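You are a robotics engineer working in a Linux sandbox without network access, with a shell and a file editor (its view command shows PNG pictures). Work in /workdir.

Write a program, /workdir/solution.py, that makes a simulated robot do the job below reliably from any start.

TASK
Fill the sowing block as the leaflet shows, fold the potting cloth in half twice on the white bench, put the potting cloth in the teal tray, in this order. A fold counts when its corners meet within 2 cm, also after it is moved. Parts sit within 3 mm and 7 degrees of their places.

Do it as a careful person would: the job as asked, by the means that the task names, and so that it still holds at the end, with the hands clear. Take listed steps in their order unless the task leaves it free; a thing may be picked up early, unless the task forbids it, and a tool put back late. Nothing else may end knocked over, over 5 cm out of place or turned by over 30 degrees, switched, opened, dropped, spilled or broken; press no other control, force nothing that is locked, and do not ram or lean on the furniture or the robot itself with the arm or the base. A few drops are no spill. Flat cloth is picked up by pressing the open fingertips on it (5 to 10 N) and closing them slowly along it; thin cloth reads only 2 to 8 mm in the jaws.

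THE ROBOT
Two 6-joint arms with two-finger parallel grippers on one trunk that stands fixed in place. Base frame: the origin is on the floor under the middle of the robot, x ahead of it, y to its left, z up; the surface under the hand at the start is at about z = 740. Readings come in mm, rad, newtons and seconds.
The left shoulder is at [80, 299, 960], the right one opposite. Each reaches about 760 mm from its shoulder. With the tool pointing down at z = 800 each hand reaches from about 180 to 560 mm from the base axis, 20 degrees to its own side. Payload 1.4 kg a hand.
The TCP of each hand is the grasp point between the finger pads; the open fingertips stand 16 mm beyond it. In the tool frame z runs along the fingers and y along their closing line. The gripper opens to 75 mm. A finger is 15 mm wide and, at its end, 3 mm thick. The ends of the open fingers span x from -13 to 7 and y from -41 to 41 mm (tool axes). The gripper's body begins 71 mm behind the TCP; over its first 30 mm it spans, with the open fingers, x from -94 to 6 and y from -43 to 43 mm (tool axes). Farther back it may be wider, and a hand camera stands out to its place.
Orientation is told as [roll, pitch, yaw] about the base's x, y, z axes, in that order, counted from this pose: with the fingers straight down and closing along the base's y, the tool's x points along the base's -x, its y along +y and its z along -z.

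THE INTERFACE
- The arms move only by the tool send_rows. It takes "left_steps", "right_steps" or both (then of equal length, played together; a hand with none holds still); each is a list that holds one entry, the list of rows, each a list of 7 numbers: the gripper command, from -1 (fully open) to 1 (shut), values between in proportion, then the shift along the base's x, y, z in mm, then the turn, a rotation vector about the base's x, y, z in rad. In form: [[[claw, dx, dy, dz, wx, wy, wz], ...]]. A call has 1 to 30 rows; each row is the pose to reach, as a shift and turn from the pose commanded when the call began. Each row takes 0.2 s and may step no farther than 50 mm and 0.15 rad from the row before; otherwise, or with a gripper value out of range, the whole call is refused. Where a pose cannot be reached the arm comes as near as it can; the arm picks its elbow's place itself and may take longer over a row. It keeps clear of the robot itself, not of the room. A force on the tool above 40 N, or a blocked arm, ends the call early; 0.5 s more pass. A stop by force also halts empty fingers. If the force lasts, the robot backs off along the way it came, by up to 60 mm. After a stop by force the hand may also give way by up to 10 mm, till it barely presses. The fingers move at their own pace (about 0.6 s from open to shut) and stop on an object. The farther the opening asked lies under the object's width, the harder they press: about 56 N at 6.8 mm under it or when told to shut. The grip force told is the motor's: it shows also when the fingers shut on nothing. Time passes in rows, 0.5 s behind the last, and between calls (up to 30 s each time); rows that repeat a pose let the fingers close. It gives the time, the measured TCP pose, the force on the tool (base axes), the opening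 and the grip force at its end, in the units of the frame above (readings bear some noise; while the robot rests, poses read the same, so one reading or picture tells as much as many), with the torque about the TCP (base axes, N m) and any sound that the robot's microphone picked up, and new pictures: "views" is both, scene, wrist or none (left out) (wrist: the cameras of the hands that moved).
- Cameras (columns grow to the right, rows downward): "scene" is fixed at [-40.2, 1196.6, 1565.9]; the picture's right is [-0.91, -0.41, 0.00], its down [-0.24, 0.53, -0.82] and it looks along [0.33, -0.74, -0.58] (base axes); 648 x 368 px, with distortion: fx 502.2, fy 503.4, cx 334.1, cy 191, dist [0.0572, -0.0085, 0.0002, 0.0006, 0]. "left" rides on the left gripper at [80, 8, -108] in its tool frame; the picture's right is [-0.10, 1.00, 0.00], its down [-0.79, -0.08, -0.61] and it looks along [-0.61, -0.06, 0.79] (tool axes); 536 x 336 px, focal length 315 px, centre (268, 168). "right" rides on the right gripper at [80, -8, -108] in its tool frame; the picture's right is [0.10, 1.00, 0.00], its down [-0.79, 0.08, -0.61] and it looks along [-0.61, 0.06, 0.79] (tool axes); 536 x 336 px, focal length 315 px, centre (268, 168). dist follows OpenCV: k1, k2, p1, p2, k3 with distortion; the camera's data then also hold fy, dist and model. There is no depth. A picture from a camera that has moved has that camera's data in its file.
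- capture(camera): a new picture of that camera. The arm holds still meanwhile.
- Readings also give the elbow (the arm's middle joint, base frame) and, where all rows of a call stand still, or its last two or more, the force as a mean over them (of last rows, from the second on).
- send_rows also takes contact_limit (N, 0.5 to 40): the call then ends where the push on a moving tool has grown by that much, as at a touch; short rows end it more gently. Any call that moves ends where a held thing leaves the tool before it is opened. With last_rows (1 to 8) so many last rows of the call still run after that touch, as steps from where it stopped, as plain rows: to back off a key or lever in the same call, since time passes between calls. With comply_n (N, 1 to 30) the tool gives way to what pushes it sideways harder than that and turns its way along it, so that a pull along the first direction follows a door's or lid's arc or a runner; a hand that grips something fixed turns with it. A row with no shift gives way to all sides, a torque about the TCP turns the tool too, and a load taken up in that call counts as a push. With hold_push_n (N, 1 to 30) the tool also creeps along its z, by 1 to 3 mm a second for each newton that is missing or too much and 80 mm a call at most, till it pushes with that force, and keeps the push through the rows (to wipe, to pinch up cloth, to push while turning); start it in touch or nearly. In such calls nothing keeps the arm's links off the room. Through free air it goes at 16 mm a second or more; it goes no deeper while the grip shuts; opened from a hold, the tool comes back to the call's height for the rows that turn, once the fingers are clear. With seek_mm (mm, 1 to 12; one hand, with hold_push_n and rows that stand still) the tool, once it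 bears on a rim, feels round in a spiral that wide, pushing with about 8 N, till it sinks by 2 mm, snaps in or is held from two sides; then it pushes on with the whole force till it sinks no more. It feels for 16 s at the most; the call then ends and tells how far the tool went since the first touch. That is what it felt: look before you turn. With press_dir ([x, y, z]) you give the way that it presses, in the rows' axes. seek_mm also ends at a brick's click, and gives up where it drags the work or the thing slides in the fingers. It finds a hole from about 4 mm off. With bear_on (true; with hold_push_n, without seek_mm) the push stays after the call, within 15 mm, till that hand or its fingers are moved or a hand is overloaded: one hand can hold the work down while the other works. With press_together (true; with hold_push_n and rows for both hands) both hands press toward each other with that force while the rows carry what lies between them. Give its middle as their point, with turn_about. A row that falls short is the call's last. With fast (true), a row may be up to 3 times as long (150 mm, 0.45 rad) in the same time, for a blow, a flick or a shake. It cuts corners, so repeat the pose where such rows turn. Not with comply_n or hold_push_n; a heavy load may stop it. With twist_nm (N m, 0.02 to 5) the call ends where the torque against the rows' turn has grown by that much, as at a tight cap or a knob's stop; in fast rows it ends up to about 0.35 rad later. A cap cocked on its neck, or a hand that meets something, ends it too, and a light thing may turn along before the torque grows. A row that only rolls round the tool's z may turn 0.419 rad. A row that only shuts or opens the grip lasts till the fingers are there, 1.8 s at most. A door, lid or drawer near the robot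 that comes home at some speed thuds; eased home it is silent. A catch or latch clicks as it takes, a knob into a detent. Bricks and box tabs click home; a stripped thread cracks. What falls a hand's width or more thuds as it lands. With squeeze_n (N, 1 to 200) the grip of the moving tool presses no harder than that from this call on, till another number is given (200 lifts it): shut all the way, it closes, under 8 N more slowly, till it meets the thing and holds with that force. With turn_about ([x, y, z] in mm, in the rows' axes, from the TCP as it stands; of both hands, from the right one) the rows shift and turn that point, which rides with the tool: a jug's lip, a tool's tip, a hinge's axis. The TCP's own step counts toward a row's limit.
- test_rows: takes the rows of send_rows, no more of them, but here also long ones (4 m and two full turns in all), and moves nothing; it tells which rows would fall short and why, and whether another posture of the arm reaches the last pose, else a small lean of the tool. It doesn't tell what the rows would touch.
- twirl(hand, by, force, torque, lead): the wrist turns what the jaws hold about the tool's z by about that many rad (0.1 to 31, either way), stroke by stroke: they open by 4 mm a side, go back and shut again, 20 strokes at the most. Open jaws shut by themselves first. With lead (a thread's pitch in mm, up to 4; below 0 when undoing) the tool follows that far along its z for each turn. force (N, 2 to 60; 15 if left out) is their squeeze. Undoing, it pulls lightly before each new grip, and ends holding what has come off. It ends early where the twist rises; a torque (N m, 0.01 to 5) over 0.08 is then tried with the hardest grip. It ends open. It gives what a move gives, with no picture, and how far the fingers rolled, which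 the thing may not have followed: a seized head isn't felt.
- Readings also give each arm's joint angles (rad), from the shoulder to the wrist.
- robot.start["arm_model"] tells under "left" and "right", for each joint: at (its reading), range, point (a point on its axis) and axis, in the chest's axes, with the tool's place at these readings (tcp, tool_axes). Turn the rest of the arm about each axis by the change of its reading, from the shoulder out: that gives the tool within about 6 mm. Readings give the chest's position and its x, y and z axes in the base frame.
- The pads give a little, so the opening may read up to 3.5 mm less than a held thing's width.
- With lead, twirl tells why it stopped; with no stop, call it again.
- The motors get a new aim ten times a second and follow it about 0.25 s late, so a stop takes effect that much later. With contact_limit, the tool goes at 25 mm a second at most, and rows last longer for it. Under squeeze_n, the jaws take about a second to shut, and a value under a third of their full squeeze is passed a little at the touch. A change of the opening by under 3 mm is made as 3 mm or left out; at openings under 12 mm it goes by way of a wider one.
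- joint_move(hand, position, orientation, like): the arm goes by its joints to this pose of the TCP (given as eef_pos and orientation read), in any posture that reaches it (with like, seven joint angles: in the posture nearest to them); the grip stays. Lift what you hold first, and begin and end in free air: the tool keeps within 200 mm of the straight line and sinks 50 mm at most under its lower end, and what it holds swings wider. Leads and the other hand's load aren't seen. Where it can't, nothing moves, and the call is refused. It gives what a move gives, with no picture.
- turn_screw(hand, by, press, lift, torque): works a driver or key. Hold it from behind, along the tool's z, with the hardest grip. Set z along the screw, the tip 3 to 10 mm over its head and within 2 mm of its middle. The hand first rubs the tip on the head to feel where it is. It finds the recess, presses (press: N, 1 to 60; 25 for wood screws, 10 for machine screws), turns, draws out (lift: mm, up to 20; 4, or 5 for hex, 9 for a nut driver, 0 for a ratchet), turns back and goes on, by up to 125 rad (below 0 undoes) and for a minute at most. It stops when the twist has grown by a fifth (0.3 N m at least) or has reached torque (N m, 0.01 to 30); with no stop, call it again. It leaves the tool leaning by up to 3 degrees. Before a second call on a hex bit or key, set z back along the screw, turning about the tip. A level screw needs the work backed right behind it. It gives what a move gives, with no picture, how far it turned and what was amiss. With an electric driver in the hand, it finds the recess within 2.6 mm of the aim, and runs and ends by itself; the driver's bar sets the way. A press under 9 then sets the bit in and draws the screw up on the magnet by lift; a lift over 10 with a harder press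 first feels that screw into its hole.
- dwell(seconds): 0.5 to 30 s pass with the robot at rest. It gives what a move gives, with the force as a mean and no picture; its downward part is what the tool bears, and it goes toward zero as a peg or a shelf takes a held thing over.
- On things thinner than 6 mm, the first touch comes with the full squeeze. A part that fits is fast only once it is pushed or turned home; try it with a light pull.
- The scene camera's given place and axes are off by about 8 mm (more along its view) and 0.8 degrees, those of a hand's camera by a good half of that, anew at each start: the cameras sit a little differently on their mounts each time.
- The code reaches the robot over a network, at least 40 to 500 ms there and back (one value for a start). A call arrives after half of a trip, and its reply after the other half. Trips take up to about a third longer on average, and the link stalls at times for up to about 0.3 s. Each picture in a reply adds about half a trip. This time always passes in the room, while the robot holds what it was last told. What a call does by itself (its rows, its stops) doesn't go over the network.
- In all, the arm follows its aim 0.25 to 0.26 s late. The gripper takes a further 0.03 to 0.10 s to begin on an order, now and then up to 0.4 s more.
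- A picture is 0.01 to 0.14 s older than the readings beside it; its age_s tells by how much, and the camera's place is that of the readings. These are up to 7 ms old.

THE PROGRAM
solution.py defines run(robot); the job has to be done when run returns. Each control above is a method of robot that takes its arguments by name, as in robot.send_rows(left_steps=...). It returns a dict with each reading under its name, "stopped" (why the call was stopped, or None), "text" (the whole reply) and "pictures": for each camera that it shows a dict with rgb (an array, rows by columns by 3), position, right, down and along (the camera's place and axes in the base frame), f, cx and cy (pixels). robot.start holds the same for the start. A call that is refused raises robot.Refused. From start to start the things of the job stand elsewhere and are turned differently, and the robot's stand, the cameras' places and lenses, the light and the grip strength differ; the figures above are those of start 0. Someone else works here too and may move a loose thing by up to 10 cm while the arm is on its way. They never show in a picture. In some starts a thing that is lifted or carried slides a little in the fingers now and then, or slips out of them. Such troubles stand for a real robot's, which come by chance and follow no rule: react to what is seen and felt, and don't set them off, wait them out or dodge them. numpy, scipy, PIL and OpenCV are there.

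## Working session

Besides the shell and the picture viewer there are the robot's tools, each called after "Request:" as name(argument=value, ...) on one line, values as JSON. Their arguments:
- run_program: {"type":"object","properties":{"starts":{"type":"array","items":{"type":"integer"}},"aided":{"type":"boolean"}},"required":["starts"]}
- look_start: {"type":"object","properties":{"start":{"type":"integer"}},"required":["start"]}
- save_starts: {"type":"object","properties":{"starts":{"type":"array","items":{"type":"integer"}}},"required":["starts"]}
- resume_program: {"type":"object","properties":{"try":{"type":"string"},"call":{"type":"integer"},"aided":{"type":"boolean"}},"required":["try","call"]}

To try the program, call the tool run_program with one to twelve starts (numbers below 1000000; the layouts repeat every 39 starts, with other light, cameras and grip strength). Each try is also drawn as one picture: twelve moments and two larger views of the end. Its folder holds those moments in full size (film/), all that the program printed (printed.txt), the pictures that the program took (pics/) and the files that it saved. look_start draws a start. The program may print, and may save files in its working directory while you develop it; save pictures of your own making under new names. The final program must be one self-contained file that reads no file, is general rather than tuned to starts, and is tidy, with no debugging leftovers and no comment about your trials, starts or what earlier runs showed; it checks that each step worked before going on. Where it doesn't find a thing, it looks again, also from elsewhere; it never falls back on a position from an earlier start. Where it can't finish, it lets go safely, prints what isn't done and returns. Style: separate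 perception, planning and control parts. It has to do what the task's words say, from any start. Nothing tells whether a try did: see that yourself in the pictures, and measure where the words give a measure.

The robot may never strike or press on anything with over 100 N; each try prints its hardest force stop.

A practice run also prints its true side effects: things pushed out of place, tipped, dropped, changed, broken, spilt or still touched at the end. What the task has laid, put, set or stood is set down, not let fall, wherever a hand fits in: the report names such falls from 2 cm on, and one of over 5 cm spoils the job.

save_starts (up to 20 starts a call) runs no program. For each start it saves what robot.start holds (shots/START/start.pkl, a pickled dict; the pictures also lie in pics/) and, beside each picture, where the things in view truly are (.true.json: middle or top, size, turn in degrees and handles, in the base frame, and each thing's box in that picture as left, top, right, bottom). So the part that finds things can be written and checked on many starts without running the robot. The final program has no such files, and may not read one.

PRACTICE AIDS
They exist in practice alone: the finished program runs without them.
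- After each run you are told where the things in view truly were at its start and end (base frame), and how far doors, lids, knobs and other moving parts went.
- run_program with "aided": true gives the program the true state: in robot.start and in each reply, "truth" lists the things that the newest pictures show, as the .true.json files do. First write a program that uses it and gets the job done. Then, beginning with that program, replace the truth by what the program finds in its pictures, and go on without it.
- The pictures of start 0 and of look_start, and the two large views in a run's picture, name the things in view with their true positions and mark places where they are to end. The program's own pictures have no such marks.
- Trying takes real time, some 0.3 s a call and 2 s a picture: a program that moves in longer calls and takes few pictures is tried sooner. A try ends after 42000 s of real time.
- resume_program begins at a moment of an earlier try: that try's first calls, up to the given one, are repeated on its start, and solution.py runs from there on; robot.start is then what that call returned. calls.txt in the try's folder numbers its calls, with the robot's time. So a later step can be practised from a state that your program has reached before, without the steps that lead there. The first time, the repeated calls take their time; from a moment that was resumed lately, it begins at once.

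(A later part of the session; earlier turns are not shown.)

```bash
cd /workdir && cat src/20_see.py src/40_plan.py
```

```text
# ======================================================================================================
# Perception: pictures and edges
# ======================================================================================================

def sample(image, pixels):
    """The image's values at sub-pixel places of any array shape; zero outside."""
    flat = np.zeros((-(-max(pixels.size, 2) // 1024) * 512, 2), np.float32)
    count = pixels.size // 2
    flat[:count] = pixels.reshape(-1, 2)
    values = cv2.remap(image, flat.reshape(-1, 512, 2), None, cv2.INTER_LINEAR)
    return values.reshape(len(flat), -1)[:count].reshape(pixels.shape[:-1] + image.shape[2:])


def soft(value, low, high):
    """0 at low, 1 at high, linear between."""
    return np.clip((value - low) / (high - low), 0, 1).astype(np.float32)


class Lens:
    """A pinhole camera model."""

    def __init__(self, picture):
        self.focal = picture["f"]
        self.centre = np.array([picture["cx"], picture["cy"]]) - 0.5
        self.shape = picture["rgb"].shape[:2]

    def project(self, camera, points):
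        local = apply(np.linalg.inv(camera), points)
        pixels = local[..., :2] / np.maximum(local[..., 2:], 1.0) * self.focal + self.centre
        return np.clip(pixels, -5000, 5000)

    def free_of(self, camera, hulls, margin=3):
        """1 where none of the convex bodies covers the picture, with a margin in pixels."""
        free = np.ones(self.shape, np.uint8)
        for hull in hulls:
            if apply(np.linalg.inv(camera), hull)[:, 2].min() > 5:
                cv2.fillConvexPoly(free, cv2.convexHull(np.round(self.project(camera, hull)).astype(np.int32)), 0)
        kernel = np.ones((2 * margin + 1,) * 2, np.uint8)
        return cv2.erode(free, kernel, borderType=cv2.BORDER_CONSTANT, borderValue=0).astype(np.float32)


class View:
    """A picture of a hand camera, with colours told relative to the bench's white."""

    def __init__(self, picture, rig, joints, gap, load=()):
        self.rig, self.lens, self.joints, self.gap, self.load = rig, rig.lens, joints, gap, load
        rgb = picture["rgb"].astype(np.float32)
        self.edges = cv2.GaussianBlur(np.sqrt(rgb + 8), (0, 0), 0.7)
        right, down = (cv2.Sobel(self.edges, -1, *order, scale=1 / 8) for order in ((1, 0), (0, 1)))
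        self.tensor = cv2.GaussianBlur(np.dstack([(right * right).sum(2), (right * down).sum(2), (down * down).sum(2)]), (0, 0), 1.2)
        self.place()
        smooth = cv2.GaussianBlur(rgb, (0, 0), 0.8) + 6
        relative = smooth / self.bench_white(smooth)
        self.light = relative.mean(2)
        self.red = np.log(relative[..., 0] / relative[..., 1])
        self.blue = np.log(relative[..., 2] / relative[..., 1])

    def place(self):
        """Take the camera's pose from the rig's present calibration."""
        self.tool = self.rig.tool(self.joints)
        self.camera = self.tool @ self.rig.mount
        pixels = grid_of(*map(np.arange, self.lens.shape))[:, ::-1]
        beyond = np.abs(self.on_plane(pixels, TRUNK_MIDDLE[2] + TRUNK_HALF[2]) - TRUNK_MIDDLE) - TRUNK_HALF
        past_trunk = (beyond[:, :2].max(1) > 8) | (self.camera[0, 3] > 250) | (self.camera[2, 3] < 860)
        self.free = self.lens.free_of(self.rig.mount, Hand.hulls(self.gap)) * past_trunk.reshape(self.lens.shape)

    def bench_white(self, rgb):
        pixels = grid_of(np.arange(0, self.lens.shape[1], 4), np.arange(0, self.lens.shape[0], 4))
        colours, spots = sample(rgb, pixels), self.on_plane(pixels, BENCH)
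        plain = ((sample(self.free, pixels) > 0.5) & (colours.max(1) < 1.35 * colours.min(1)) & (colours[:, 1] > 100)
                 & (np.abs(spots[:, 0] - 450) < 300) & (np.abs(spots[:, 1]) < 650))
        if plain.sum() > 150:
            self.rig.white = np.median(colours[plain], 0)
        return self.rig.white

    def project(self, points):
        return self.lens.project(self.camera, points)

    def on_plane(self, pixels, height):
        rays = np.concatenate([(pixels - self.lens.centre) / self.lens.focal, np.ones_like(pixels[..., :1])], -1)
        rays = rays @ self.camera[:3, :3].T
        return self.camera[:3, 3] + rays * (height - self.camera[2, 3]) / np.minimum(rays[..., 2:], -1e-3)

    def free_of(self, hulls, margin=2):
        return self.free * self.lens.free_of(self.camera, hulls, margin)

    def normals(self, points, directions):
        """Pixels of points on an edge, and the edge's normals in the picture."""
        pixels = self.project(points)
        along = unit(self.project(points + directions * 0.5) - pixels)
        return pixels, along[..., ::-1] * [1, -1]

    def find_edges(self, pixels, normals, reach):
        """Offset and weight of the strongest colour edge within reach along each normal."""
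        steps = np.arange(-reach - 0.5, reach + 0.51, 0.25)
        profile = sample(self.edges, pixels[:, None] + steps[:, None] * normals[:, None])
        slope, steps = np.linalg.norm(profile[:, 4:] - profile[:, :-4], axis=2), steps[2:-2]
        peak, strength = slope.argmax(1), slope.max(1)
        crest = np.maximum(slope - 0.8 * strength[:, None], 0) * (np.abs(steps - steps[peak, None]) < 1.1)
        offsets = (crest * steps).sum(1) / (crest.sum(1) + 1e-9)
        return offsets, np.minimum(strength / 1.2, 1) * (peak > 0) * (peak < len(steps) - 1)


@dataclass
class Fit:
    pose: np.ndarray
    covariance: np.ndarray
    support: float
    count: int


def spread_of(shift, turn, axes=np.eye(3)):
    """Information matrix of a pose known to these standard deviations along and about the axes."""
    scaled = np.kron(np.eye(2), axes) / np.r_[np.broadcast_to(shift, 3), np.broadcast_to(turn, 3)]
    return scaled @ scaled.T


def snap(view, usable, outline, pose, shifts):
    """Of the shifted poses, the one whose outline lies on the strongest edges, and that strength from 0 to 1."""
    points, directions = outline(apply(np.linalg.inv(pose), view.camera[:3, 3]))
    normals = view.normals(apply(pose, points), directions @ pose[:3, :3].T)[1]
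    pixels = view.project(apply(pose, points) + shifts[:, None])
    step = np.linalg.norm(sample(view.edges, pixels + 0.8 * normals) - sample(view.edges, pixels - 0.8 * normals), axis=2)
    seen = sample(usable, pixels)
    strengths = (seen * step / (step + 0.9)).sum(1) / (seen.sum(1) + 0.2 * len(points))
    return shifted(pose, shifts[strengths.argmax()]), strengths.max()


def align(sights, outline, pose, information, reaches, prior=None):
    """Move a thing's pose till its outline lies on the edges in the pictures.

    sights are pairs of a view and a mask of its usable pixels; information tells how firmly the pose is tied to
    the prior. The support is the share of the visible outline that ends on an edge.
    """
    prior = pose if prior is None else prior
    hessian, support, count = information, 0.0, 0
    for reach in reaches:
        found = []
        for view, usable in sights:
            points, directions = outline(apply(np.linalg.inv(pose), view.camera[:3, 3]))
            pixels, normals = view.normals(apply(pose, points), directions @ pose[:3, :3].T)
            seen = sample(usable, pixels) > 0.99
            offsets, weights = view.find_edges(pixels[seen], normals[seen], reach)
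            found.append((view, points[seen], pixels[seen] + normals[seen] * offsets[:, None], normals[seen], weights))
        weights = np.concatenate([entry[4] for entry in found])

        def misses(trial):
            return np.concatenate([((view.project(apply(trial, points)) - goals) * normals).sum(1)
                                   for view, points, goals, normals, _ in found])

        for _ in range(3):
            miss = misses(pose)
            slopes = np.array([(misses(nudged(pose, step)) - miss) / step.sum()
                               for step in np.diag([0.01] * 3 + [1e-4] * 3)])
            weighted = slopes * (weights**2 / (1 + (miss / max(reach / 4, 0.4))**2))
            hessian = weighted @ slopes.T + information
            pose = nudged(pose, -np.linalg.solve(hessian, weighted @ miss + information @ twist_between(prior, pose)))
        count = len(weights)
        support = ((np.abs(misses(pose)) < 0.8) & (weights > 0.2)).sum() / max(count, 1)
    return Fit(pose, np.linalg.inv(hessian), support, count)


# ======================================================================================================
# Perception: the block, and what it tells about the arms
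# ======================================================================================================

def levelled(block):
    return pose_of([*block[:2, 3], Block.TOP], about(2, heading(block[:3, 0])))


def search_block(view, usable, middle, span, yaws):
    """The likeliest level pose of the block's pattern of wood and holes, within span of middle."""
    cell = 4.0
    wood = soft(view.red, 0.15, 0.3) * soft(-view.blue, 0.15, 0.3) * soft(view.light, 0.12, 0.2) * soft(view.light, 0.8, 0.6)
    around_light = cv2.morphologyEx(view.light, cv2.MORPH_CLOSE, np.ones((41, 41), np.uint8))
    evidence = np.dstack([2 * wood - 1, soft(view.light / around_light, 0.85, 0.55) * 2]) * usable[..., None]
    offsets = np.arange(-(span + 160) // cell, (span + 160) // cell + 1) * cell
    spots = grid_of(middle[0] + offsets, middle[1] + offsets, [Block.TOP]).reshape(len(offsets), -1, 3)
    woods, darks = cv2.split(sample(evidence, view.project(spots)))
    stencil = grid_of(np.arange(-38, 39) * cell, np.arange(-38, 39) * cell, [0])
    inside = (np.abs(spots[..., :2] - middle[:2]) <= span).all(-1)
    toward = -view.camera[:3, 2]
    best = (-np.inf, None)
    for yaw in yaws:
        local = stencil @ about(2, yaw)
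        rim = (np.linalg.norm(local[:, None] - Block.HOLES, axis=2) - Block.BORES).min(1)
        edge = (np.abs(local[:, :2]) - Block.HALF).max(1)
        zones = [(edge < -2) & (rim > 2), (edge > 4) & (edge < 14) & (stencil @ toward < 0), rim < -2]
        top, around, holes = ((zone / zone.sum()).reshape(77, 77).astype(np.float32) for zone in zones)
        score = np.where(inside, cv2.filter2D(woods, -1, top - 0.5 * around) + cv2.filter2D(darks, -1, holes - top), -9)
        if score.max() > best[0]:
            best = (score.max(), pose_of(spots[np.unravel_index(score.argmax(), score.shape)], about(2, yaw)))
    return best[1]


def find_block(view, usable_at, middle, span, yaws, flips=(0.0,)):
    """The best edge fit of the block around the search's result, which may be a hole's pitch off.

    usable_at gives the usable pixels for a pose of the block, or for an unknown one.
    """
    guess = search_block(view, usable_at(None), middle, span, yaws)
    guesses = [guess @ pose_of([slide, 0, 0], about(2, flip)) for slide in (0, -51, 51) for flip in flips]
    fits = [align([(view, usable_at(guess))], Block.outline, guess, spread_of(25, 4 * DEG), (9, 6, 4, 3, 2, 1.5))
            for guess in guesses]
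    return max(fits, key=lambda fit: fit.support * min(fit.count, 200))


class Rig:
    """Where an arm's tool and camera truly are, given its joint readings.

    The errors are a shift and turn of the workspace, which the joints follow only so far, joint offsets, sag under
    the hand's weight, and a shift and turn of the tool. The tool's place reads about true at the workspace's middle.
    """

    USUAL = np.r_[0, 0, 2, np.array([0, -0.5, 0, *[0] * 6, 0.25, 0.25, 0.8, 0.4]) * DEG, 0.7, 0, -1.1, 0, 0, 0]
    SPREAD = np.r_[12, 8, 3, np.array([0.3, 0.5, 1, 1, 0.3, 0.3, 2.8, 1.5, 3, 0.3, 0.4, 0.6, 0.7]) * DEG, [0.8] * 3, [0.25 * DEG] * 3]
    FOLLOWED = 0.15

    def __init__(self, start, side):
        picture = start["pictures"][side]
        self.kinematics, self.lens = Kinematics(start, side), Lens(picture)
        self.middle = np.array([400, self.kinematics.base[1], 850])
        self.errors = self.USUAL
        self.white = np.full(3, 180.0, np.float32)
        axes = rot(rotvec(np.array([picture["right"], picture["down"], picture["along"]]).T))
        self.mount = np.linalg.inv(read_pose(start, side)) @ pose_of(picture["position"], axes)

    def bend(self, joints, errors):
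        kinematics, small = self.kinematics, 1e-3
        move = pose_of(self.middle + small * errors[:3], rot(small * errors[3:6])) @ pose_of(-self.middle)
        follow = (kinematics.inverse(move @ kinematics.forward(joints)) - joints) / small
        follow *= self.FOLLOWED / np.maximum(np.abs(follow).max(-1, keepdims=True), self.FOLLOWED)
        return follow + errors[6:12] + kinematics.levers(joints) * np.r_[0, errors[12:16], 0]

    def tool(self, joints, errors=None):
        errors = self.errors if errors is None else errors
        return self.kinematics.forward(joints + self.bend(joints, errors)) @ pose_of(errors[16:19], rot(errors[19:]))

    def joints_for(self, tool, rounds=5):
        """The readings at which the tool truly has this pose."""
        joints = true = self.kinematics.inverse(tool @ np.linalg.inv(pose_of(self.errors[16:19], rot(self.errors[19:]))))
        for _ in range(rounds):
            joints = true - self.bend(joints, self.errors)
        return np.where(true[..., 2:3] > 0.25, joints, true)

    def fit_mount(self, view):
        """Correct the camera's place on the hand by the fingers' outline; tells whether that was found."""
        points, directions = Hand.outline(view.gap)
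        pixels, normals = view.normals(apply(view.tool, points), directions @ view.tool[:3, :3].T)
        grey = cv2.GaussianBlur(view.edges.mean(2), (0, 0), 2)
        slope = np.dstack([cv2.Sobel(grey, -1, 1, 0), cv2.Sobel(grey, -1, 0, 1)])
        shifts = grid_of(*[np.arange(-12, 12.1, 1.5)] * 3)
        across = (sample(slope, view.project(apply(view.tool, points + shifts[:, None]))) * normals).sum(2)
        guess = view.tool @ pose_of(shifts[np.minimum(np.abs(across), 3).sum(1).argmax()])
        fit = align([(view, self.lens.free_of(view.camera, []))], lambda eye: (points, directions), guess,
                    spread_of(8, 0.4 * DEG), (5, 3, 2, 1.5), view.tool)
        if fit.support > 0.6:
            self.mount = np.linalg.inv(fit.pose) @ view.camera
            view.place()
        return fit.support > 0.6


def read_pose(reply, side):
    axes = Rotation.from_euler("xyz", reply[side + "_orientation"]).as_matrix() @ about(1, np.pi)
    return pose_of(reply[side + "_eef_pos"], axes)


class Sighting:
    """The block's pose as one camera saw it, with the means to weigh a miss against it.

    Sightings with the same stay number saw the block at the same place.
    """

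    def __init__(self, view, fit, stay):
        self.rig, self.joints, self.stay = view.rig, view.joints, stay
        self.seen = np.linalg.inv(view.tool) @ fit.pose
        lever = fit.pose[:3, 3] - apply(view.tool, [0, 0, -170])
        play = np.block([[np.eye(3), np.cross(np.eye(3), lever).T], [np.zeros((3, 3)), np.eye(3)]])
        play = play * np.r_[[0.5] * 3, [0.12 * DEG] * 3]
        self.whiten = np.linalg.inv(np.linalg.cholesky(fit.covariance + play @ play.T))


def calibrate(sightings):
    """Fit the rigs' errors and the block's places to the sightings; gives its last place and each sighting's miss."""
    rigs, size = list(dict.fromkeys(sighting.rig for sighting in sightings)), len(Rig.SPREAD)
    joints, seen, whiten, stays = (np.array([getattr(sighting, name) for sighting in sightings])
                                   for name in ("joints", "seen", "whiten", "stay"))
    owners = np.array([rigs.index(sighting.rig) for sighting in sightings])

    def unpack(values):
        scaled, places = values[:size * len(rigs)].reshape(-1, size), values[size * len(rigs):].reshape(-1, 3)
        blocks = pose_of(places * [1, 1, 0] + Block.TOP * UP, about(2, places[:, 2] / 100))
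        return Rig.USUAL + scaled * Rig.SPREAD, blocks

    def misses(values):
        errors, blocks = unpack(values)
        tools, middles = np.zeros(seen.shape), []
        for k, rig in enumerate(rigs):
            poses = rig.tool(np.r_[joints[owners == k], [rig.kinematics.inverse(tool_pose(rig.middle))]], errors[k])
            tools[owners == k] = poses[:-1]
            middles.append((poses[-1, :3, 3] - rig.middle - [-1, -1, 2]) / 1.5)
        twists = twist_between(blocks[stays], tools @ seen)
        return np.concatenate([(whiten @ twists[..., None]).ravel(), *middles, values[:size * len(rigs)]])

    guess = [(rig.errors - Rig.USUAL) / Rig.SPREAD for rig in rigs]
    for k in np.unique(stays, return_index=True)[1]:
        block = sightings[k].rig.tool(joints[k]) @ seen[k]
        guess.append([*block[:2, 3], 100 * heading(block[:3, 0])])
    solution = least_squares(misses, np.concatenate(guess), loss="soft_l1", f_scale=2.5, max_nfev=20)
    errors, blocks = unpack(solution.x)
    for rig, found in zip(rigs, errors):
        rig.errors = found
    return blocks[-1], np.linalg.norm(solution.fun[:6 * len(sightings)].reshape(-1, 6), axis=1)


# ======================================================================================================
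# Planning: reach, clearance, ways and viewpoints
# ======================================================================================================

CARRY_HEIGHT = 850.0


def reachable(kinematics, joints):
    return ((joints > kinematics.LIMITS[:, 0]) & (joints < kinematics.LIMITS[:, 1])).all(-1)


def segment_distance(points, start, end):
    span = end - start
    share = np.clip(((points - start) * span).sum(-1) / (span * span).sum(-1), 0, 1)
    return np.linalg.norm(points - start - span * share[..., None], axis=-1)


def body_clearance(kinematics, joints, gap=45.0):
    """Room between the hand and the robot's trunk and the arm's own links."""
    fingers = [[x, side * (gap / 2 + y), z, radius] for side in (1, -1)
               for x, y, z, radius in ((0, 0, 10, 6), (0, 4, -18, 6), (-5, 12, -55, 11), (-9, 8, -80, 15), (-79, 8, -77, 15))]
    balls = np.array([*fingers, [90, 0, -122, 22], [45, 0, -122, 8], [-44, 0, -115, 36]])
    centres = apply(kinematics.forward(joints), balls[:, :3])
    chain = kinematics.chain(joints)[..., None, :]
    trunk = np.linalg.norm(np.maximum(np.abs(centres - TRUNK_MIDDLE) - TRUNK_HALF, 0), axis=-1)
    foot = segment_distance(centres, kinematics.base - 100 * UP, kinematics.base) - 38
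    upper = segment_distance(centres, chain[..., 0, :, :], chain[..., 1, :, :]) - 42
    fore = segment_distance(centres, chain[..., 1, :, :], chain[..., 2, :, :]) - 38
    return (np.minimum.reduce([trunk, foot, upper, fore]) - balls[:, 3]).min(-1)


def joint_way(kinematics, start, end, step=40.0):
    """Evenly spaced joint values after start up to end, in steps that one row can take."""
    poses = kinematics.forward(np.linspace(start, end, 13))
    shift = np.linalg.norm(np.diff(poses[:, :3, 3], axis=0), axis=1).max()
    turn = np.linalg.norm(rotvec(poses[1:, :3, :3] @ np.swapaxes(poses[:-1, :3, :3], 1, 2)), axis=1).max()
    return np.linspace(start, end, int(12 * max(shift / step, turn / 0.125)) + 2)[1:]


class Lookouts:
    """Postures of an arm from which its camera looks down on the bench from a safe height."""

    def __init__(self, rig):
        self.rig, kinematics = rig, rig.kinematics
        side = np.sign(kinematics.base[1])
        table = grid_of(np.arange(220, 541, 53), side * np.arange(-40, 641, 68), (895, 940, 985, 1030),
                        np.arange(-120, 121, 20) * DEG, np.arange(-22, 45, 11) * DEG)
        joints = kinematics.inverse(tool_pose(table[:, :3], table[:, 3], table[:, 4]))
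        joints = joints[reachable(kinematics, joints) & (joints[:, 2] > 0.5)]
        self.joints = joints[body_clearance(kinematics, joints) > 35]

    def sight(self, points, gap, postures=None, load=()):
        """For each posture and point: 1 if seen from close by, less from afar or at a slant, 0 if hidden."""
        lens, cameras = self.rig.lens, self.rig.tool(self.joints if postures is None else postures) @ self.rig.mount
        seen = sample(lens.free_of(self.rig.mount, [*Hand.hulls(gap), *load], 18), lens.project(cameras, points))
        rays = cameras[:, None, :3, 3] - points
        distance = np.linalg.norm(rays, axis=2)
        behind_trunk = (points[:, 0] + rays[..., 0] * (860 - points[:, 2]) / rays[..., 2]) < 178
        for hull in load:
            seen *= apply(cameras @ np.linalg.inv(self.rig.mount), hull)[..., 2:].min(1) > CARRY_HEIGHT - 6
        return seen * ~behind_trunk * soft(distance, 800, 330) * soft(rays[..., 2] / distance, 0.3, 0.55)

    def covering(self, points, gap, count, taken=(), load=()):
        """Postures that together show the points best, each unlike the others and those taken before."""
        sight, need, chosen = self.sight(points, gap, load=load), np.ones(len(points)), list(taken)
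        for _ in range(count):
            novelty = np.ones(len(sight))
            for joints in chosen:
                novelty *= 1 - 0.7 * np.exp(-((self.joints - joints)**2).sum(1))
            best = (sight @ need * novelty).argmax()
            need *= 1 - 0.65 * sight[best]
            chosen.append(self.joints[best])
        return chosen[len(taken):]

    def near(self, points, gap, joints, load=()):
        """The given posture if it shows the points well, or else a similar one that does."""
        postures = np.r_[[joints], self.joints]
        apart = np.linalg.norm((postures - joints) * [2, 1.5, 1, 1, 1.5, 0.7], axis=1)
        rating = self.sight(points, gap, postures, load).mean(1) - 0.2 * apart - 0.15 * (apart > 0)
        return postures[rating.argmax()]

    def spread(self, points, gap, count, taken):
        """Postures that show nearly all of the points and lie far apart in the joints."""
        sight = self.sight(points, gap).mean(1)
        pool, chosen = self.joints[sight > 0.72 * sight.max()], list(taken)
        for _ in range(count):
            apart = np.linalg.norm((pool[:, None] - np.array(chosen)) * [1.5, 1.5, 1, 1, 1.5, 0.7], axis=2)
            chosen.append(pool[apart.min(1).argmax()])
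        return chosen[len(taken):]


def shortest_tour(start, stops):
    stops, tour = list(stops), [start]
    while stops:
        tour.append(stops.pop(int(np.argmin([np.abs(stop - tour[-1]).max() for stop in stops]))))
    return tour[1:]


def high_way(kinematics, start, end, load=(), floor=CARRY_HEIGHT):
    """Joint values from one raised posture to another, bowed upward to keep the hand and its load above floor."""
    way, balls = joint_way(kinematics, start, end), np.array([*Hand.balls(40), *([*point, 0] for hull in load for point in hull)])
    bow = np.sin(np.linspace(0, np.pi, len(way) + 1)[1:, None])
    best = (-np.inf, way)
    for back, out in itertools.product((0, 0.1, 0.2, 0.35), (0, 0.25, 0.5)):
        trial = way + bow * [0, -back, 0, -out, 0, 0]
        height = (apply(kinematics.forward(trial), balls[:, :3])[..., 2] - balls[:, 3]).min(1)
        room = min(height.min() - min(floor, height[0], height[-1]) + 2, body_clearance(kinematics, trial).min() - 20, 0)
        if room > best[0]:
            best = (room, trial)
    stops = np.r_[[start], best[1]]
    return np.concatenate([joint_way(kinematics, a, b, 48) for a, b in zip(stops, stops[1:])])
```

```bash
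cd /workdir && cat src/60_control.py src/70_survey.py
```

```text
# ======================================================================================================
# Control
# ======================================================================================================

class Arm:
    """One arm's readings and commands. The command leads the wanted joints by the lag that friction causes.

    The load is a list of hulls in the tool frame.
    """

    FRICTION = np.array([1.5, 4.0, 2.0, 0.7, 1.0, 1.2]) / 1000

    def __init__(self, start, side):
        self.side, self.rig = side, Rig(start, side)
        self.kinematics = self.rig.kinematics
        self.touching = True
        self.read(start)
        self.take_stock()
        self.opening, self.load = self.gap, []

    def read(self, reply):
        self.joints = self.kinematics.inverse(read_pose(reply, self.side))
        self.gap = reply[self.side + "_finger_gap"]
        self.force = np.array(reply[self.side + "_contact_force"])
        if not self.touching:
            self.lag = self.command - self.joints

    def take_stock(self):
        """Go on from where the arm stands, as the robot does after a call that ended early."""
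        self.command, self.lag, self.drift = self.joints, np.zeros(6), np.zeros(6)

    @property
    def pose(self):
        return self.rig.tool(self.joints)

    @property
    def wanted(self):
        return self.command - self.lag

    @property
    def goal(self):
        return self.rig.tool(self.wanted)

    def rows(self, commands, gaps):
        origin = self.kinematics.forward(self.command)
        return [[float(np.clip(1 - 2 * gap / Hand.OPEN, -1, 1)), *map(float, twist_between(origin, pose))]
                for pose, gap in zip(self.kinematics.forward(commands), gaps)]


class Body:
    """Moves the arms and takes their pictures."""

    def __init__(self, robot):
        self.robot = robot
        self.left, self.right = self.arms = Arm(robot.start, "left"), Arm(robot.start, "right")

    def read(self, reply):
        for arm in self.arms:
            arm.read(reply)
        return reply

    def play(self, ways, gaps=None, rest=0, touching=False, **options):
        """Lead arms through wanted joint values while their fingers go evenly to new gaps.

        Tells whether all rows ran. In free air the lag is measured anew at the end.
        """
        count = max(len(way) for way in ways.values())
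        tracks = {}
        for arm, way in ways.items():
            way = np.r_[way, np.repeat(way[-1:], count + rest - len(way), 0)]
            ahead = way[np.minimum(np.arange(len(way)) + 1, len(way) - 1)] - np.r_[[arm.wanted], way[:-1]]
            lags = []
            for step in ahead:
                drift = np.where(np.abs(step) > 0.0004, np.sign(step), arm.drift)
                arm.lag, arm.drift = arm.lag + arm.FRICTION * (drift - arm.drift), drift
                lags.append(arm.lag)
            gap = (gaps or {}).get(arm, arm.opening)
            tracks[arm] = way + lags, np.interp(np.arange(1, len(way) + 1), [0, count], [arm.opening, gap])
        for first in range(0, count + rest, 30):
            part = {arm: (commands[first:first + 30], widths[first:first + 30]) for arm, (commands, widths) in tracks.items()}
            steps = {arm.side + "_steps": [arm.rows(*part[arm])] for arm in part}
            reply = self.robot.send_rows(views="none", **steps, **options)
            for arm, (commands, widths) in part.items():
                arm.command, arm.opening, arm.touching = commands[-1], widths[-1], touching
            self.read(reply)
            if reply["stopped"] or "out of reach" in reply["text"]:
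                for arm in part:
                    arm.take_stock()
                return False
        return True

    def allows(self, arm, poses):
        """Whether the robot finds these tool poses within its reach and clear of itself."""
        rows = arm.rows(arm.rig.joints_for(poses), [arm.opening] * len(poses))
        return "short" not in self.robot.test_rows(**{arm.side + "_steps": [rows]})["text"]

    def follow_all(self, courses, step=30.0, gaps=None, **options):
        """Move tools in straight lines through equally many poses each, in step with each other."""
        stops = np.array([[arm.goal, *poses] for arm, poses in courses.items()])
        lines = np.concatenate([poses_between(stops[:, k], stops[:, k + 1], step) for k in range(stops.shape[1] - 1)])
        return self.play({arm: arm.rig.joints_for(lines[:, k]) for k, arm in enumerate(courses)}, gaps, **options)

    def follow(self, arm, poses, step=30.0, **options):
        return self.follow_all({arm: poses}, step, **options)

    def travel(self, arm, joints, gap=None):
        """Go from one raised posture to another."""
        if np.abs(joints - arm.wanted).max() < 0.02 and gap in (None, arm.opening):
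            return True
        return self.play({arm: high_way(arm.kinematics, arm.wanted, joints, arm.load)}, None if gap is None else {arm: gap}, rest=1)

    def settle(self, arm, pose, point, across=0.6, upright=2.0, tries=6):
        """Correct the arm till a point that rides with the tool is where the pose puts it; tells whether it is.

        Small level misses are left to the wrist, whose friction throws the tool off least.
        """
        for _ in range(tries):
            miss = apply(arm.pose, point) - apply(pose, point)
            say('   settle',miss,twist_between(pose,arm.pose)[3:]/DEG)  # DEV
            if np.hypot(*miss[:2]) < across and abs(miss[2]) < upright:
                return True
            steps = np.eye(6)[3:5] * 0.001
            slopes = (apply(arm.rig.tool(arm.joints + steps), point) - apply(arm.pose, point)).T
            turns = np.linalg.solve(slopes[:2], -0.85 * miss[:2])
            if abs(miss[2] + slopes[2] @ turns) < upright and np.abs(turns).max() < 25:
                self.play({arm: (arm.wanted + turns @ steps)[None]}, rest=1)
            else:
                self.follow(arm, [nudged(arm.pose, 0.8 * twist_between(arm.pose, pose))], 3.0, rest=1)
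        return False

    def grip(self, arm, gap, force=200):
        """Open or shut the fingers, and tell the gap that they reach."""
        self.play({arm: arm.wanted[None]}, {arm: gap}, rest=1, touching=True, squeeze_n=force)
        return arm.gap

    def look(self, arm):
        """A picture taken at rest."""
        for _ in range(3):
            before = arm.pose
            self.read(self.robot.dwell(seconds=0.5))
            if np.abs(twist_between(before, arm.pose) * [1, 1, 1, 150, 150, 150]).max() < 1.0:
                break
        return View(self.robot.capture(camera=arm.side)["pictures"][arm.side], arm.rig, arm.joints, arm.gap, arm.load)


# ======================================================================================================
# The job
# ======================================================================================================

class Workplace:
    """What is known of the things on the bench, and the looking that keeps it up to date."""

    def __init__(self, robot):
        self.body = Body(robot)
        self.left, self.right = self.body.arms
        self.lookouts = {arm: Lookouts(arm.rig) for arm in self.body.arms}
        self.block, self.places, self.seated = None, {}, []
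        self.first_views = [View(robot.start["pictures"][arm.side], arm.rig, arm.joints, arm.gap) for arm in self.body.arms]

    def park(self, arm):
        side = np.sign(arm.kinematics.base[1])
        self.body.travel(arm, arm.kinematics.inverse(tool_pose([270, side * 520, 980], side * 0.5, 0.1)))

    def look_from(self, arm, joints, gap=0.0):
        self.body.travel(arm, joints, None if arm.load else gap)
        return self.body.look(arm)

    def fit_mounts(self):
        for arm, view in zip(self.body.arms, self.first_views):
            others = iter(self.lookouts[arm].covering(np.array([[400, arm.kinematics.base[1], BENCH]]), Hand.OPEN, 3))
            while not arm.rig.fit_mount(view):
                joints = next(others, None)
                if joints is None:
                    raise Failure(f"the {arm.side} camera does not show its fingers")
                view = self.look_from(arm, joints, Hand.OPEN)

    def sight_block(self, view):
        """The empty block in a picture of a camera that may be some degrees off; None if it is not there."""
        def fits():
            if self.block is not None:
                yield align([(view, view.free)], Block.outline, self.block, spread_of(25, 4 * DEG), (9, 6, 4, 3, 2, 1.5))
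                yield find_block(view, lambda pose: view.free, self.block[:2, 3], 60, heading(self.block[:3, 0]) + np.arange(-12, 13, 3) * DEG)
            yield find_block(view, lambda pose: view.free, np.array([590, 330]), 240, np.arange(0, 180, 4) * DEG, (0, np.pi))

        return next((fit for fit in fits() if fit.support > 0.72 and fit.count > 200), None)

    def survey(self):
        """Find the block and calibrate both arms on it; gives the left camera's pictures."""
        self.fit_mounts()
        sightings, views = [], []

        def note(view):
            views.append(view)
            fit = self.sight_block(view)
            if fit is not None:
                sightings.append(Sighting(view, fit, sightings[-1].stay if sightings else 0))
                self.block, misses = calibrate(sightings)
                if misses[-1] > 7 and len(sightings) > 1:
                    sightings[-1].stay += 1
                    self.block, misses = calibrate(sightings)
                say('block',round(fit.support,2),fit.count,'stay',sightings[-1].stay,'misses',misses.round(1))  # DEV

        self.park(self.right)
        area = grid_of(np.arange(450, 760, 40), np.arange(120, 600, 40), [Block.TOP])
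        for joints in self.lookouts[self.left].covering(area, 0.0, 5):
            if self.block is None:
                note(self.look_from(self.left, joints))
        if self.block is None:
            raise Failure("the sowing block was not found")
        for arm, count in ((self.left, 7), (self.right, 7)):
            postures = self.lookouts[arm].spread(apply(self.block, np.r_[Block.HOLES, Block.CORNERS]), 0.0, count, [arm.joints])
            for joints in shortest_tour(arm.joints, postures):
                note(self.look_from(arm, joints))
            self.park(arm)
        self.sightings=sightings  # DEV
        for view in views:
            view.place()
        return [view for view in views if view.rig is self.left.rig]


    def obstacles(self, *without):
        places = {**self.places, **{part: seat_of(self.block, part) for part in self.seated}}
        return Obstacles(self.block, {part: pose for part, pose in places.items() if part not in without})

    def usable(self, view, part=None, before=None, block=None):
        """The pixels that neither the load nor another known part covers; with before, only parts nearer than that count."""
        eye = view.camera[:3, 3]
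        reach = np.inf if before is None else np.linalg.norm(before - eye)
        places = {**self.places, **{other: seat_of(self.block if block is None else block, other) for other in self.seated}}
        hulls = [other.hull(pose) for other, pose in places.items() if other is not part and np.linalg.norm(pose[:3, 3] - eye) < reach]
        return view.free_of(hulls + [apply(view.tool, hull) for hull in view.load])

    def find_part(self, part, views, fallen):
        """The best fit and its rating for a part that stands on the bench or, if fallen, stands or lies anywhere."""
        spots = grid_of(np.arange(165, 800, 5), np.arange(-120, 680, 5), [BENCH])
        on_block = Block.distance(apply(np.linalg.inv(self.block), spots + 10 * UP)) < 0
        spots[on_block, 2] = Block.TOP
        sights = [(view, self.usable(view, part)) for view in views]
        count = 10 if "milky" in part.materials else 4
        found = search_part(sights, part, pose_of(spots if fallen else spots[~on_block]), spread_of([5, 5, 0.5], 0.5 * DEG), count)
        if fallen and found[1] < 0.6:
            poses = np.concatenate([pose_of(spots[k % 2::2], about(2, k * np.pi / 12)) @ part.lying() for k in range(24)])
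            lying = search_part(sights[-6:], part, poses, spread_of([5, 5, 2], 5 * DEG), count)
            found = max(found, lying, key=lambda entry: entry[1])
        say('found',part.name,found[0].pose[:3,3],found[0].pose[:3,2],round(found[1],2))  # DEV
        return found

    def look_over(self, points, count, taken=()):
        arm = self.left
        postures = self.lookouts[arm].covering(points, arm.gap if arm.load else 0.0, count, [view.joints for view in taken], arm.load)
        return [self.look_from(arm, joints) for joints in shortest_tour(arm.joints, postures)]

    def look_for_parts(self, views=(), fallen=False, held=None):
        """Look the bench over till all loose parts are found, closer and from other sides where one is in doubt."""
        self.places, views = {}, list(views)
        area = grid_of(np.arange(170, 720, 30), np.arange(40, 620, 30), [BENCH + 40])
        views += self.look_over(area, 5, views)
        for needed in (0.56, 0.52, 0.47, 0.42):
            doubts = []
            for part in sorted(PARTS, key=lambda part: "milky" in part.materials):
                if part not in [*self.seated, *self.places, held]:
                    fit, rating = self.find_part(part, views, fallen or needed < 0.55)
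                    if rating > needed:
                        self.places[part] = fit.pose
                    else:
                        doubts.append(part.hull(fit.pose))
            if not doubts:
                return
            views += self.look_over(area * [1, 1.25, 1] - [0, 130, 0], 3, views) + self.look_over(np.concatenate(doubts), 2, views)

    def look_for_block(self):
        """Find the block near where it was, with whatever sits in it."""
        views = []
        for count in range(5):
            around = self.block[:3, 3] + level_shifts(120 + 20 * count, 30)
            views += self.look_over(around, 1, views)
            view = views[-1]
            yaws = heading(self.block[:3, 0]) + np.arange(-45, 46, 3) * DEG

            def usable_at(pose):
                return self.usable(view, block=pose_of([0, 0, 0]) if pose is None else pose)

            fit = align([(view, usable_at(self.block))], Block.outline, self.block, spread_of(5, DEG), (9, 6, 4, 3, 2, 1.5))
            if fit.support < 0.7:
                fit = find_block(view, usable_at, self.block[:2, 3], 140, yaws)
            say('block again',fit.pose[:3,3],round(fit.support,2),fit.count); mark(view,'block',Block.outline,fit.pose)  # DEV
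            if fit.support > 0.7 and fit.count > 100:
                self.block = levelled(fit.pose)
                return views
        raise Failure("the sowing block was not found again")

    def check_seated(self):
        """Look at the block from three sides and strike off the parts that do not sit in their holes."""
        views = self.look_for_block()
        views += self.look_over(apply(self.block, Block.HOLES + 30 * UP), 3, views)
        for part in list(self.seated):
            seat = seat_of(self.block, part)
            sights = [(view, self.usable(view, part, seat[:3, 3])) for view in views]
            fit, rating = fit_part(sights, part, seat, spread_of(2, DEG), Block.HOLE_DEPTH + 2)
            miss = twist_between(seat, fit.pose)
            say('seated',part.name,miss/[1,1,1,DEG,DEG,DEG],round(fit.support,2),round(rating,2))  # DEV
            if rating < 0.3 or np.linalg.norm(miss[:3]) > 6:
                self.seated.remove(part)
        return views

    def refit_part(self, part, view):
        """The part's pose in a close picture, or as known if too little of it shows; raises if it is not there."""
        pose = self.obstacles().places[part]
        usable = self.usable(view, part, pose[:3, 3])
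        if shown_share(view, usable, part, pose) < 0.4:
            say('  refit',part.name,'hidden'); mark(view,'part',part.outline,pose,usable)  # DEV
            return pose
        sunk = (Block.HOLE_DEPTH + 2) * (part in self.seated)
        guess = snap(view, usable, lambda eye: part.outline(eye, sunk), pose, level_shifts(7, 0.5))[0]
        fit, rating = fit_part([(view, usable)], part, guess, spread_of([2, 2, 0.7], DEG if pose[2, 2] > 0.95 else 3 * DEG), sunk)
        say('  refit',part.name,twist_between(pose,fit.pose)/[1,1,1,DEG,DEG,DEG],round(rating,2),round(fit.support,2),fit.count); mark(view,'part',part.outline,fit.pose,usable)  # DEV
        if fit.support < 0.42 or rating < 0.22:
            raise Failure(f"the {part.name} is not where it was")
        upright = fit.pose[2, 2] > np.cos(2 * DEG)
        return pose_of(fit.pose[:3, 3]) if upright else fit.pose

    def refit_block(self, view):
        """The block's pose in a close picture, which also updates its place; raises if it is not where it was."""
        usable = self.usable(view)
        fit = align([(view, usable)], Block.outline, self.block, spread_of([2, 2, 0.4], np.array([0.15, 0.15, 0.5]) * DEG), (9, 6, 4, 3, 2, 1.5))
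        say('  block',twist_between(self.block,fit.pose)/[1,1,1,DEG,DEG,DEG],round(fit.support,2),fit.count); mark(view,'block',Block.outline,fit.pose,usable)  # DEV
        if fit.support < 0.5:
            raise Failure("the block is not where it was")
        self.block = levelled(fit.pose)
        return fit.pose
```

```bash
cd /workdir && cat src/74_fill.py; sed -n 1,45p src/44_grasps.py; cat dev/lg.sh dev/shots.py dev/pic.py dev/common.py dev/mkcal.py
```

```text
class Filling:
    """Puts the parts into the block with the left hand."""

    SQUEEZE = 35.0
    AIMS = (0.0, 2.5, -2.5)

    def __init__(self, workplace):
        self.workplace, self.body, self.arm = workplace, workplace.body, workplace.left
        self.part = self.gripped = self.held = self.aside_from = None
        self.misses = 0

    def router(self, part, *ignored):
        return Router(self.arm.rig, self.workplace.obstacles(part, *ignored), part)

    def allows(self, way):
        return self.body.allows(self.arm, way.poses[::-1])

    def plan_take(self, part):
        """The part to take and the way to it: the wanted one, or else a neighbour that stands in the way."""
        places = self.workplace.places
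        if part not in places:
            raise Failure(f"the {part.name} was not found")
        self.aside_from = None
        for way in filter(self.allows, self.router(part).takes(places[part])):
            return part, way
        self.aside_from = places[part][:3, 3]
        near = sorted(set(places) - {part}, key=lambda other: np.linalg.norm(places[other][:3, 3] - self.aside_from))[:4]
        for other in sorted(near, key=lambda other: not any(self.router(part, other).takes(places[part]))):
            for way in filter(self.allows, self.router(other).takes(places[other], self.aside_from)):
                return other, way
        raise Failure(f"the hand cannot get at the {part.name}")

    def look_at(self, points, way):
        """A picture of the points from the top of a way, or from near it."""
        arm = self.arm
        gap = arm.gap if arm.load else way.gap
        joints = self.workplace.lookouts[arm].near(points, gap, arm.rig.joints_for(way.poses[-1]), arm.load)
        return self.workplace.look_from(arm, joints, gap)

    def descend(self, poses):
        self.body.travel(self.arm, self.arm.rig.joints_for(poses[-1]))
        self.body.follow(self.arm, poses[-2::-1], 14.0, rest=1)

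    def withdraw(self, poses):
        """Go up a way from the present height on."""
        above = poses[poses[:, 2, 3] > self.arm.pose[2, 3] + 2]
        if len(above):
            self.body.follow(self.arm, above, 14.0, rest=1)

    def note_hold(self, part, held):
        self.part, self.held = part, held
        self.arm.load = [part.hull(held)] if part else []

    def take(self, part, way):
        body, arm, workplace = self.body, self.arm, self.workplace
        planned = workplace.places[part]
        say('take',part.name,way.poses[0][:3,3],'yaw',round(heading(-way.poses[0][:3,0])/DEG),'slant',round(way.slant/DEG),'room',round(way.room),'gap',way.gap)  # DEV

        def poses_after(view):
            workplace.places[part] = workplace.refit_part(part, view)
            return shifted(way.poses, apply(workplace.places[part], part.grip * UP) - apply(planned, part.grip * UP))

        poses = poses_after(self.look_at(part.hull(planned), way))
        try:
            self.descend(poses[3:])
            poses = poses_after(body.look(arm))
            body.follow(arm, poses[2::-1], 10.0, rest=1)
            body.settle(arm, poses[0], [0, 0, 0], 1.8, 3.0)
            gap = body.grip(arm, 0.0, self.SQUEEZE)
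            if abs(gap - jaw_gap(part, part.grip) + 2) > 6:
                body.grip(arm, way.gap)
                raise Failure(f"the fingers missed the {part.name}")
            self.gripped = centred(np.linalg.inv(arm.pose) @ workplace.places.pop(part), part.grip)
            say('  gap',gap,'held',self.gripped[:3,3])  # DEV
            self.note_hold(part, self.gripped)
        finally:
            self.withdraw(poses)

    def check_hold(self, view):
        """Update how the part lies in the fingers; raises if it has left them."""
        part = self.part
        if view.gap < 8:
            self.note_hold(None, None)
            raise Failure(f"the {part.name} slipped out of the fingers")
        self.note_hold(part, fit_held(view, part, self.gripped))
        change = twist_between(self.gripped, self.held)
        if np.linalg.norm(change[:3]) > 3.5 or abs(change[4]) > 4 * DEG:
            self.gripped = self.held
        view.load = self.arm.load

    def put(self):
        body, arm, workplace, part = self.body, self.arm, self.workplace, self.part
        self.check_hold(body.look(arm))
        router = self.router(part)
        place, way = next((put for put in router.puts(self.held, self.aside_from) if self.allows(put[1])), (None, None))
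        if way is None:
            raise Failure(f"there is no place for the {part.name}")
        in_hole = place is router.seat
        say('put',part.name,in_hole,way.poses[0][:3,3],'yaw',round(heading(-way.poses[0][:3,0])/DEG),'slant',round(way.slant/DEG),'room',round(way.room))  # DEV
        aim = self.AIMS[self.misses % len(self.AIMS)] * unit(way.poses[0, :3, 0] * [1, 1, 0])

        def poses_after(view):
            self.check_hold(view)
            goal = shifted(seat_of(workplace.refit_block(view), part), aim) if in_hole else place
            return shifted(placing(way.poses[0], self.held, goal), way.poses[:, :3, 3] - way.poses[0, :3, 3])

        sought = apply(workplace.block, np.r_[Block.HOLES, Block.CORNERS]) if in_hole else part.hull(place)
        poses = poses_after(self.look_at(sought, way))
        try:
            self.descend(poses[2:])
            poses = poses_after(body.look(arm))
            self.lower(poses, in_hole)
            body.grip(arm, way.gap)
            self.note_hold(None, None)
            self.misses = 0
            if in_hole:
                workplace.seated.append(part)
            else:
                workplace.places[part] = place
            self.withdraw(poses[:3])
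            workplace.refit_part(part, body.look(arm))
        finally:
            self.withdraw(poses)

    def lower(self, poses, in_hole):
        """Set the held part down the last stretch of a way; raises if it stays on the hole's rim."""
        body, arm, foot = self.body, self.arm, self.held[:3, 3]

        def sinks(height, radius=0.0):
            goal = shifted(poses[0], height * UP)
            ring = shifted(goal, about(2, np.arange(9 if radius else 0) * np.pi / 4) @ [radius, 0, 0])
            body.follow(arm, [*ring, goal], 4.0, rest=1, touching=True)
            say('  down',height,radius,apply(arm.pose, foot) - apply(goal, foot),arm.force)  # DEV
            return apply(arm.pose, foot)[2] - apply(goal, foot)[2] < 8.5

        if in_hole:
            body.settle(arm, shifted(poses[2], -2 * UP), foot, 0.8, 4.0)
        entered = not in_hole or any(sinks(6, radius) for radius in (0, 2.5, 5))
        if not (entered and sinks(-3)) and in_hole:
            self.misses += 1
            raise Failure(f"the {self.part.name} does not go into its hole")

    def review(self):
        """Find anew where everything is."""
        views = self.workplace.check_seated()
        self.workplace.look_for_parts(views, fallen=True, held=self.part)

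    def run(self):
        """Seat the parts in the leaflet's order, and go over them again at the end."""
        workplace, troubles = self.workplace, 0
        for _ in range(60):
            wanted = [part for part in PARTS if part not in workplace.seated]
            if not wanted:
                self.review()
                if len(workplace.seated) == len(PARTS):
                    return
                continue
            try:
                misses = self.misses
                if self.part is None:
                    self.take(*self.plan_take(wanted[0]))
                self.put()
            except Failure as trouble:
                say('TROUBLE',trouble)  # DEV
                troubles += 1
                if troubles > 12:
                    raise
                if self.misses == misses:
                    self.review()
        raise Failure("the block does not get full")


# ======================================================================================================
# Planning: taking and placing parts
# ======================================================================================================

SLANTS = np.arange(-140, 141, 5) * DEG


class Obstacles:
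    """The bench, the block and the parts, as the hand must keep clear of them."""

    def __init__(self, block, places):
        self.block, self.places = block, places

    def clearance(self, tools, balls, with_block=True):
        """Least room around balls that ride with each tool pose."""
        centres = apply(tools, balls[:, :3]).reshape(-1, 3)
        room = np.full(len(centres), 60.0)
        low = np.flatnonzero(centres[:, 2] - np.resize(balls[:, 3], len(centres)) < BENCH + 120)
        centres = centres[low]
        if with_block:
            room[low] = np.minimum(centres[:, 2] - BENCH + 4, Block.distance(apply(np.linalg.inv(self.block), centres)) + 6)
        for part, pose in self.places.items():
            near = np.flatnonzero(np.linalg.norm(centres - apply(pose, [0, 0, 40]), axis=1) < 110)
            distance = part.distance(apply(np.linalg.inv(pose), centres[near]))
            room[low[near]] = np.minimum(room[low[near]], distance)
        room = room.reshape(tools.shape[:-2] + (-1,))
        return np.where(room < 60, room - balls[:, 3], 60).min(-1)


@dataclass(eq=False)
class Access:
    """A way for the hand to a part's place: tool poses from the place up to where the part can be carried."""

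    poses: np.ndarray
    slant: float
    gap: float
    room: float
    merit: float


def jaw_gap(part, height):
    """The width of the part where fingers with their TCP at this height touch it."""
    return 2 * part.radius(np.linspace(height - Hand.TIP, height + 35, 30)).max()
#!/bin/bash
# lg.sh RUN [pattern] : compact logs
for d in /workdir/runs/$1_start*; do echo "== ${d##*_start}"; grep -v settle $d/log.txt | grep -E "${2:-.}" | cut -c1-${3:-170} | sed 's/^\[[0-9]* [0-9]*s\] *//; s/SHOT //; s/; the commanded.*//'; done
"""shots.py RUN cols [first last] : all wrist pictures of the runs (cropped) -> view/a.png"""
import sys,glob; from common import *
ims=[]; a,b=(int(sys.argv[3]),int(sys.argv[4])) if len(sys.argv)>3 else (0,999)
for d in sorted(glob.glob(f'/workdir/runs/{sys.argv[1]}*')):
    run=d.split('/')[-1]; L=calls(run)
    w=[(n,k['camera'],r) for n,(nm,k,r) in enumerate(L) if nm=='capture' and k['camera']!='scene'][a:b]
    ims+=[label(cv2.resize(r['pictures'][c]['rgb'][::-1,::-1][40:],None,fx=.62,fy=.62,interpolation=cv2.INTER_AREA),f'{run[9:]} {n}{c[0]}') for n,c,r in w]
save('a.png',grid(ims,int(sys.argv[2])))
"""pic.py RUN n1 mN[:tag] RUN2 ... : raw pictures of those calls (or marks, with prefix m) -> view/a.png"""
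import sys,glob; from common import *
ims=[]
for a in sys.argv[1:]:
    if '_start' in a: run=a; L=None
    elif a[0]=='m':
        n,_,t=a[1:].partition(':')
        for f in sorted(glob.glob(f'/workdir/runs/{run}/m{int(n):04d}_{t}*.jpg')): ims.append(label(cv2.imread(f)[...,::-1],run[9:]+' '+f.split('/')[-1][:-4]))
    else:
        L=L or calls(run)
        for c,p in L[int(a)][2]['pictures'].items(): ims.append(label(p['rgb'] if c=='scene' else p['rgb'][::-1,::-1],run[9:]+' '+a+c))
save('a.png',grid(ims,3 if len(ims)>4 else 2))
import pickle, json, numpy as np, cv2
def load(s):
    return pickle.load(open(f'/workdir/shots/{s}/start.pkl','rb'))
def truth(s):
    T={}
    for c in ('scene','left','right'):
        for t in json.load(open(f'/workdir/shots/{s}/pics/000_{c}.true.json'))['things']:
            T.setdefault(t['name'],t)
    return T
def save(name,rgb):
    cv2.imwrite('/workdir/view/'+name, cv2.cvtColor(np.ascontiguousarray(rgb),cv2.COLOR_RGB2BGR))
def grid(ims,n):
    h=max(i.shape[0] for i in ims); w=max(i.shape[1] for i in ims)
    out=np.zeros((h*((len(ims)+n-1)//n),w*n,3),np.uint8)
    for k,i in enumerate(ims):
        out[(k//n)*h:(k//n)*h+i.shape[0],(k%n)*w:(k%n)*w+i.shape[1]]=i
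    return out
def label(im,t):
    im=np.ascontiguousarray(im).copy()
    cv2.putText(im,str(t),(4,16),cv2.FONT_HERSHEY_SIMPLEX,0.55,(255,255,0),2)
    return im
from scipy.spatial.transform import Rotation as Rot
def up(i,k): return cv2.resize(np.ascontiguousarray(i),None,fx=k,fy=k,interpolation=cv2.INTER_CUBIC)
def rlog(d): return pickle.load(open(f'/workdir/runs/{d}/log.pkl','rb'))
def calls(d):
    f=open(f'/workdir/runs/{d}/log.pkl','rb'); out=[]
    while True:
        try: out.append(pickle.load(f))
        except Exception: return out
def scatter(x,y,c=None,xl=None,yl=None,title='',size=260,step=None):
    x,y=np.asarray(x,float),np.asarray(y,float); xl=xl or (x.min(),x.max()); yl=yl or (y.min(),y.max()); im=np.full((size,size,3),255,np.uint8)
    f=lambda a,b:(int((a-xl[0])/(xl[1]-xl[0])*size),int(size-(b-yl[0])/(yl[1]-yl[0])*size))
    if step:
        for a in np.arange(np.ceil(xl[0]/step)*step,xl[1],step): cv2.line(im,f(a,yl[0]),f(a,yl[1]),(225,)*3 if a else (120,)*3)
        for a in np.arange(np.ceil(yl[0]/step)*step,yl[1],step): cv2.line(im,f(xl[0],a),f(xl[1],a),(225,)*3 if a else (120,)*3)
    c=np.zeros(len(x)) if c is None else (np.asarray(c,float)-np.min(c))/(np.ptp(c)+1e-9)
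    for a,b,k in zip(x,y,c): cv2.circle(im,f(a,b),2,(int(255*k),0,int(255*(1-k))),-1)
    cv2.rectangle(im,(0,0),(size-1,size-1),(0,0,0)); cv2.putText(im,title,(4,14),0,.45,(0,0,0)); return im
"""collect calibrations of earlier runs into dev/cals.py (dev builds only)"""
import glob,pickle,os,numpy as np
out={}
for p in sorted(glob.glob('/workdir/runs/*/cal.pkl')):
    c=pickle.load(open(p,'rb'))
    if len(c['rigs']['left'][0])!=22 or '_start' not in p: continue
    st=pickle.load(open(os.path.dirname(p)+'/log.pkl','rb'))[2]
    if st['time_s']>0: continue
    key=tuple(round(v) for v in st['left_eef_pos']+st['right_eef_pos'])
    out[key]=(int(os.path.dirname(p).split('start')[1]),c['block'].round(4).tolist(),{s:(e.round(6).tolist(),m.round(6).tolist()) for s,(e,m) in c['rigs'].items()})
open('/workdir/dev/cals.py','w').write('CALS='+repr(out)+'''
def begin(robot):
    robot=Recorder(robot); W=Workplace(robot); st=robot.start; here=np.array(st['left_eef_pos']+st['right_eef_pos'])
    c=[v for k,v in CALS.items() if np.abs(here-k).max()<2]
    if c:
        W.number,B,rigs=c[0]; W.block=np.array(B)
        for a in W.body.arms:
            a.rig.errors,m=map(np.array,rigs[a.side]); a.rig.mount=pose_of(m[:3,3],rot(rotvec(m[:3,:3])))
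        W.views=[]
    else: W.views=W.survey(); W.number=None
    pickle.dump(dict(block=W.block,rigs={a.side:(a.rig.errors,a.rig.mount) for a in W.body.arms}),open('cal.pkl','wb'))
    return robot,W
''')
print(sorted(v[0] for v in out.values()))
```

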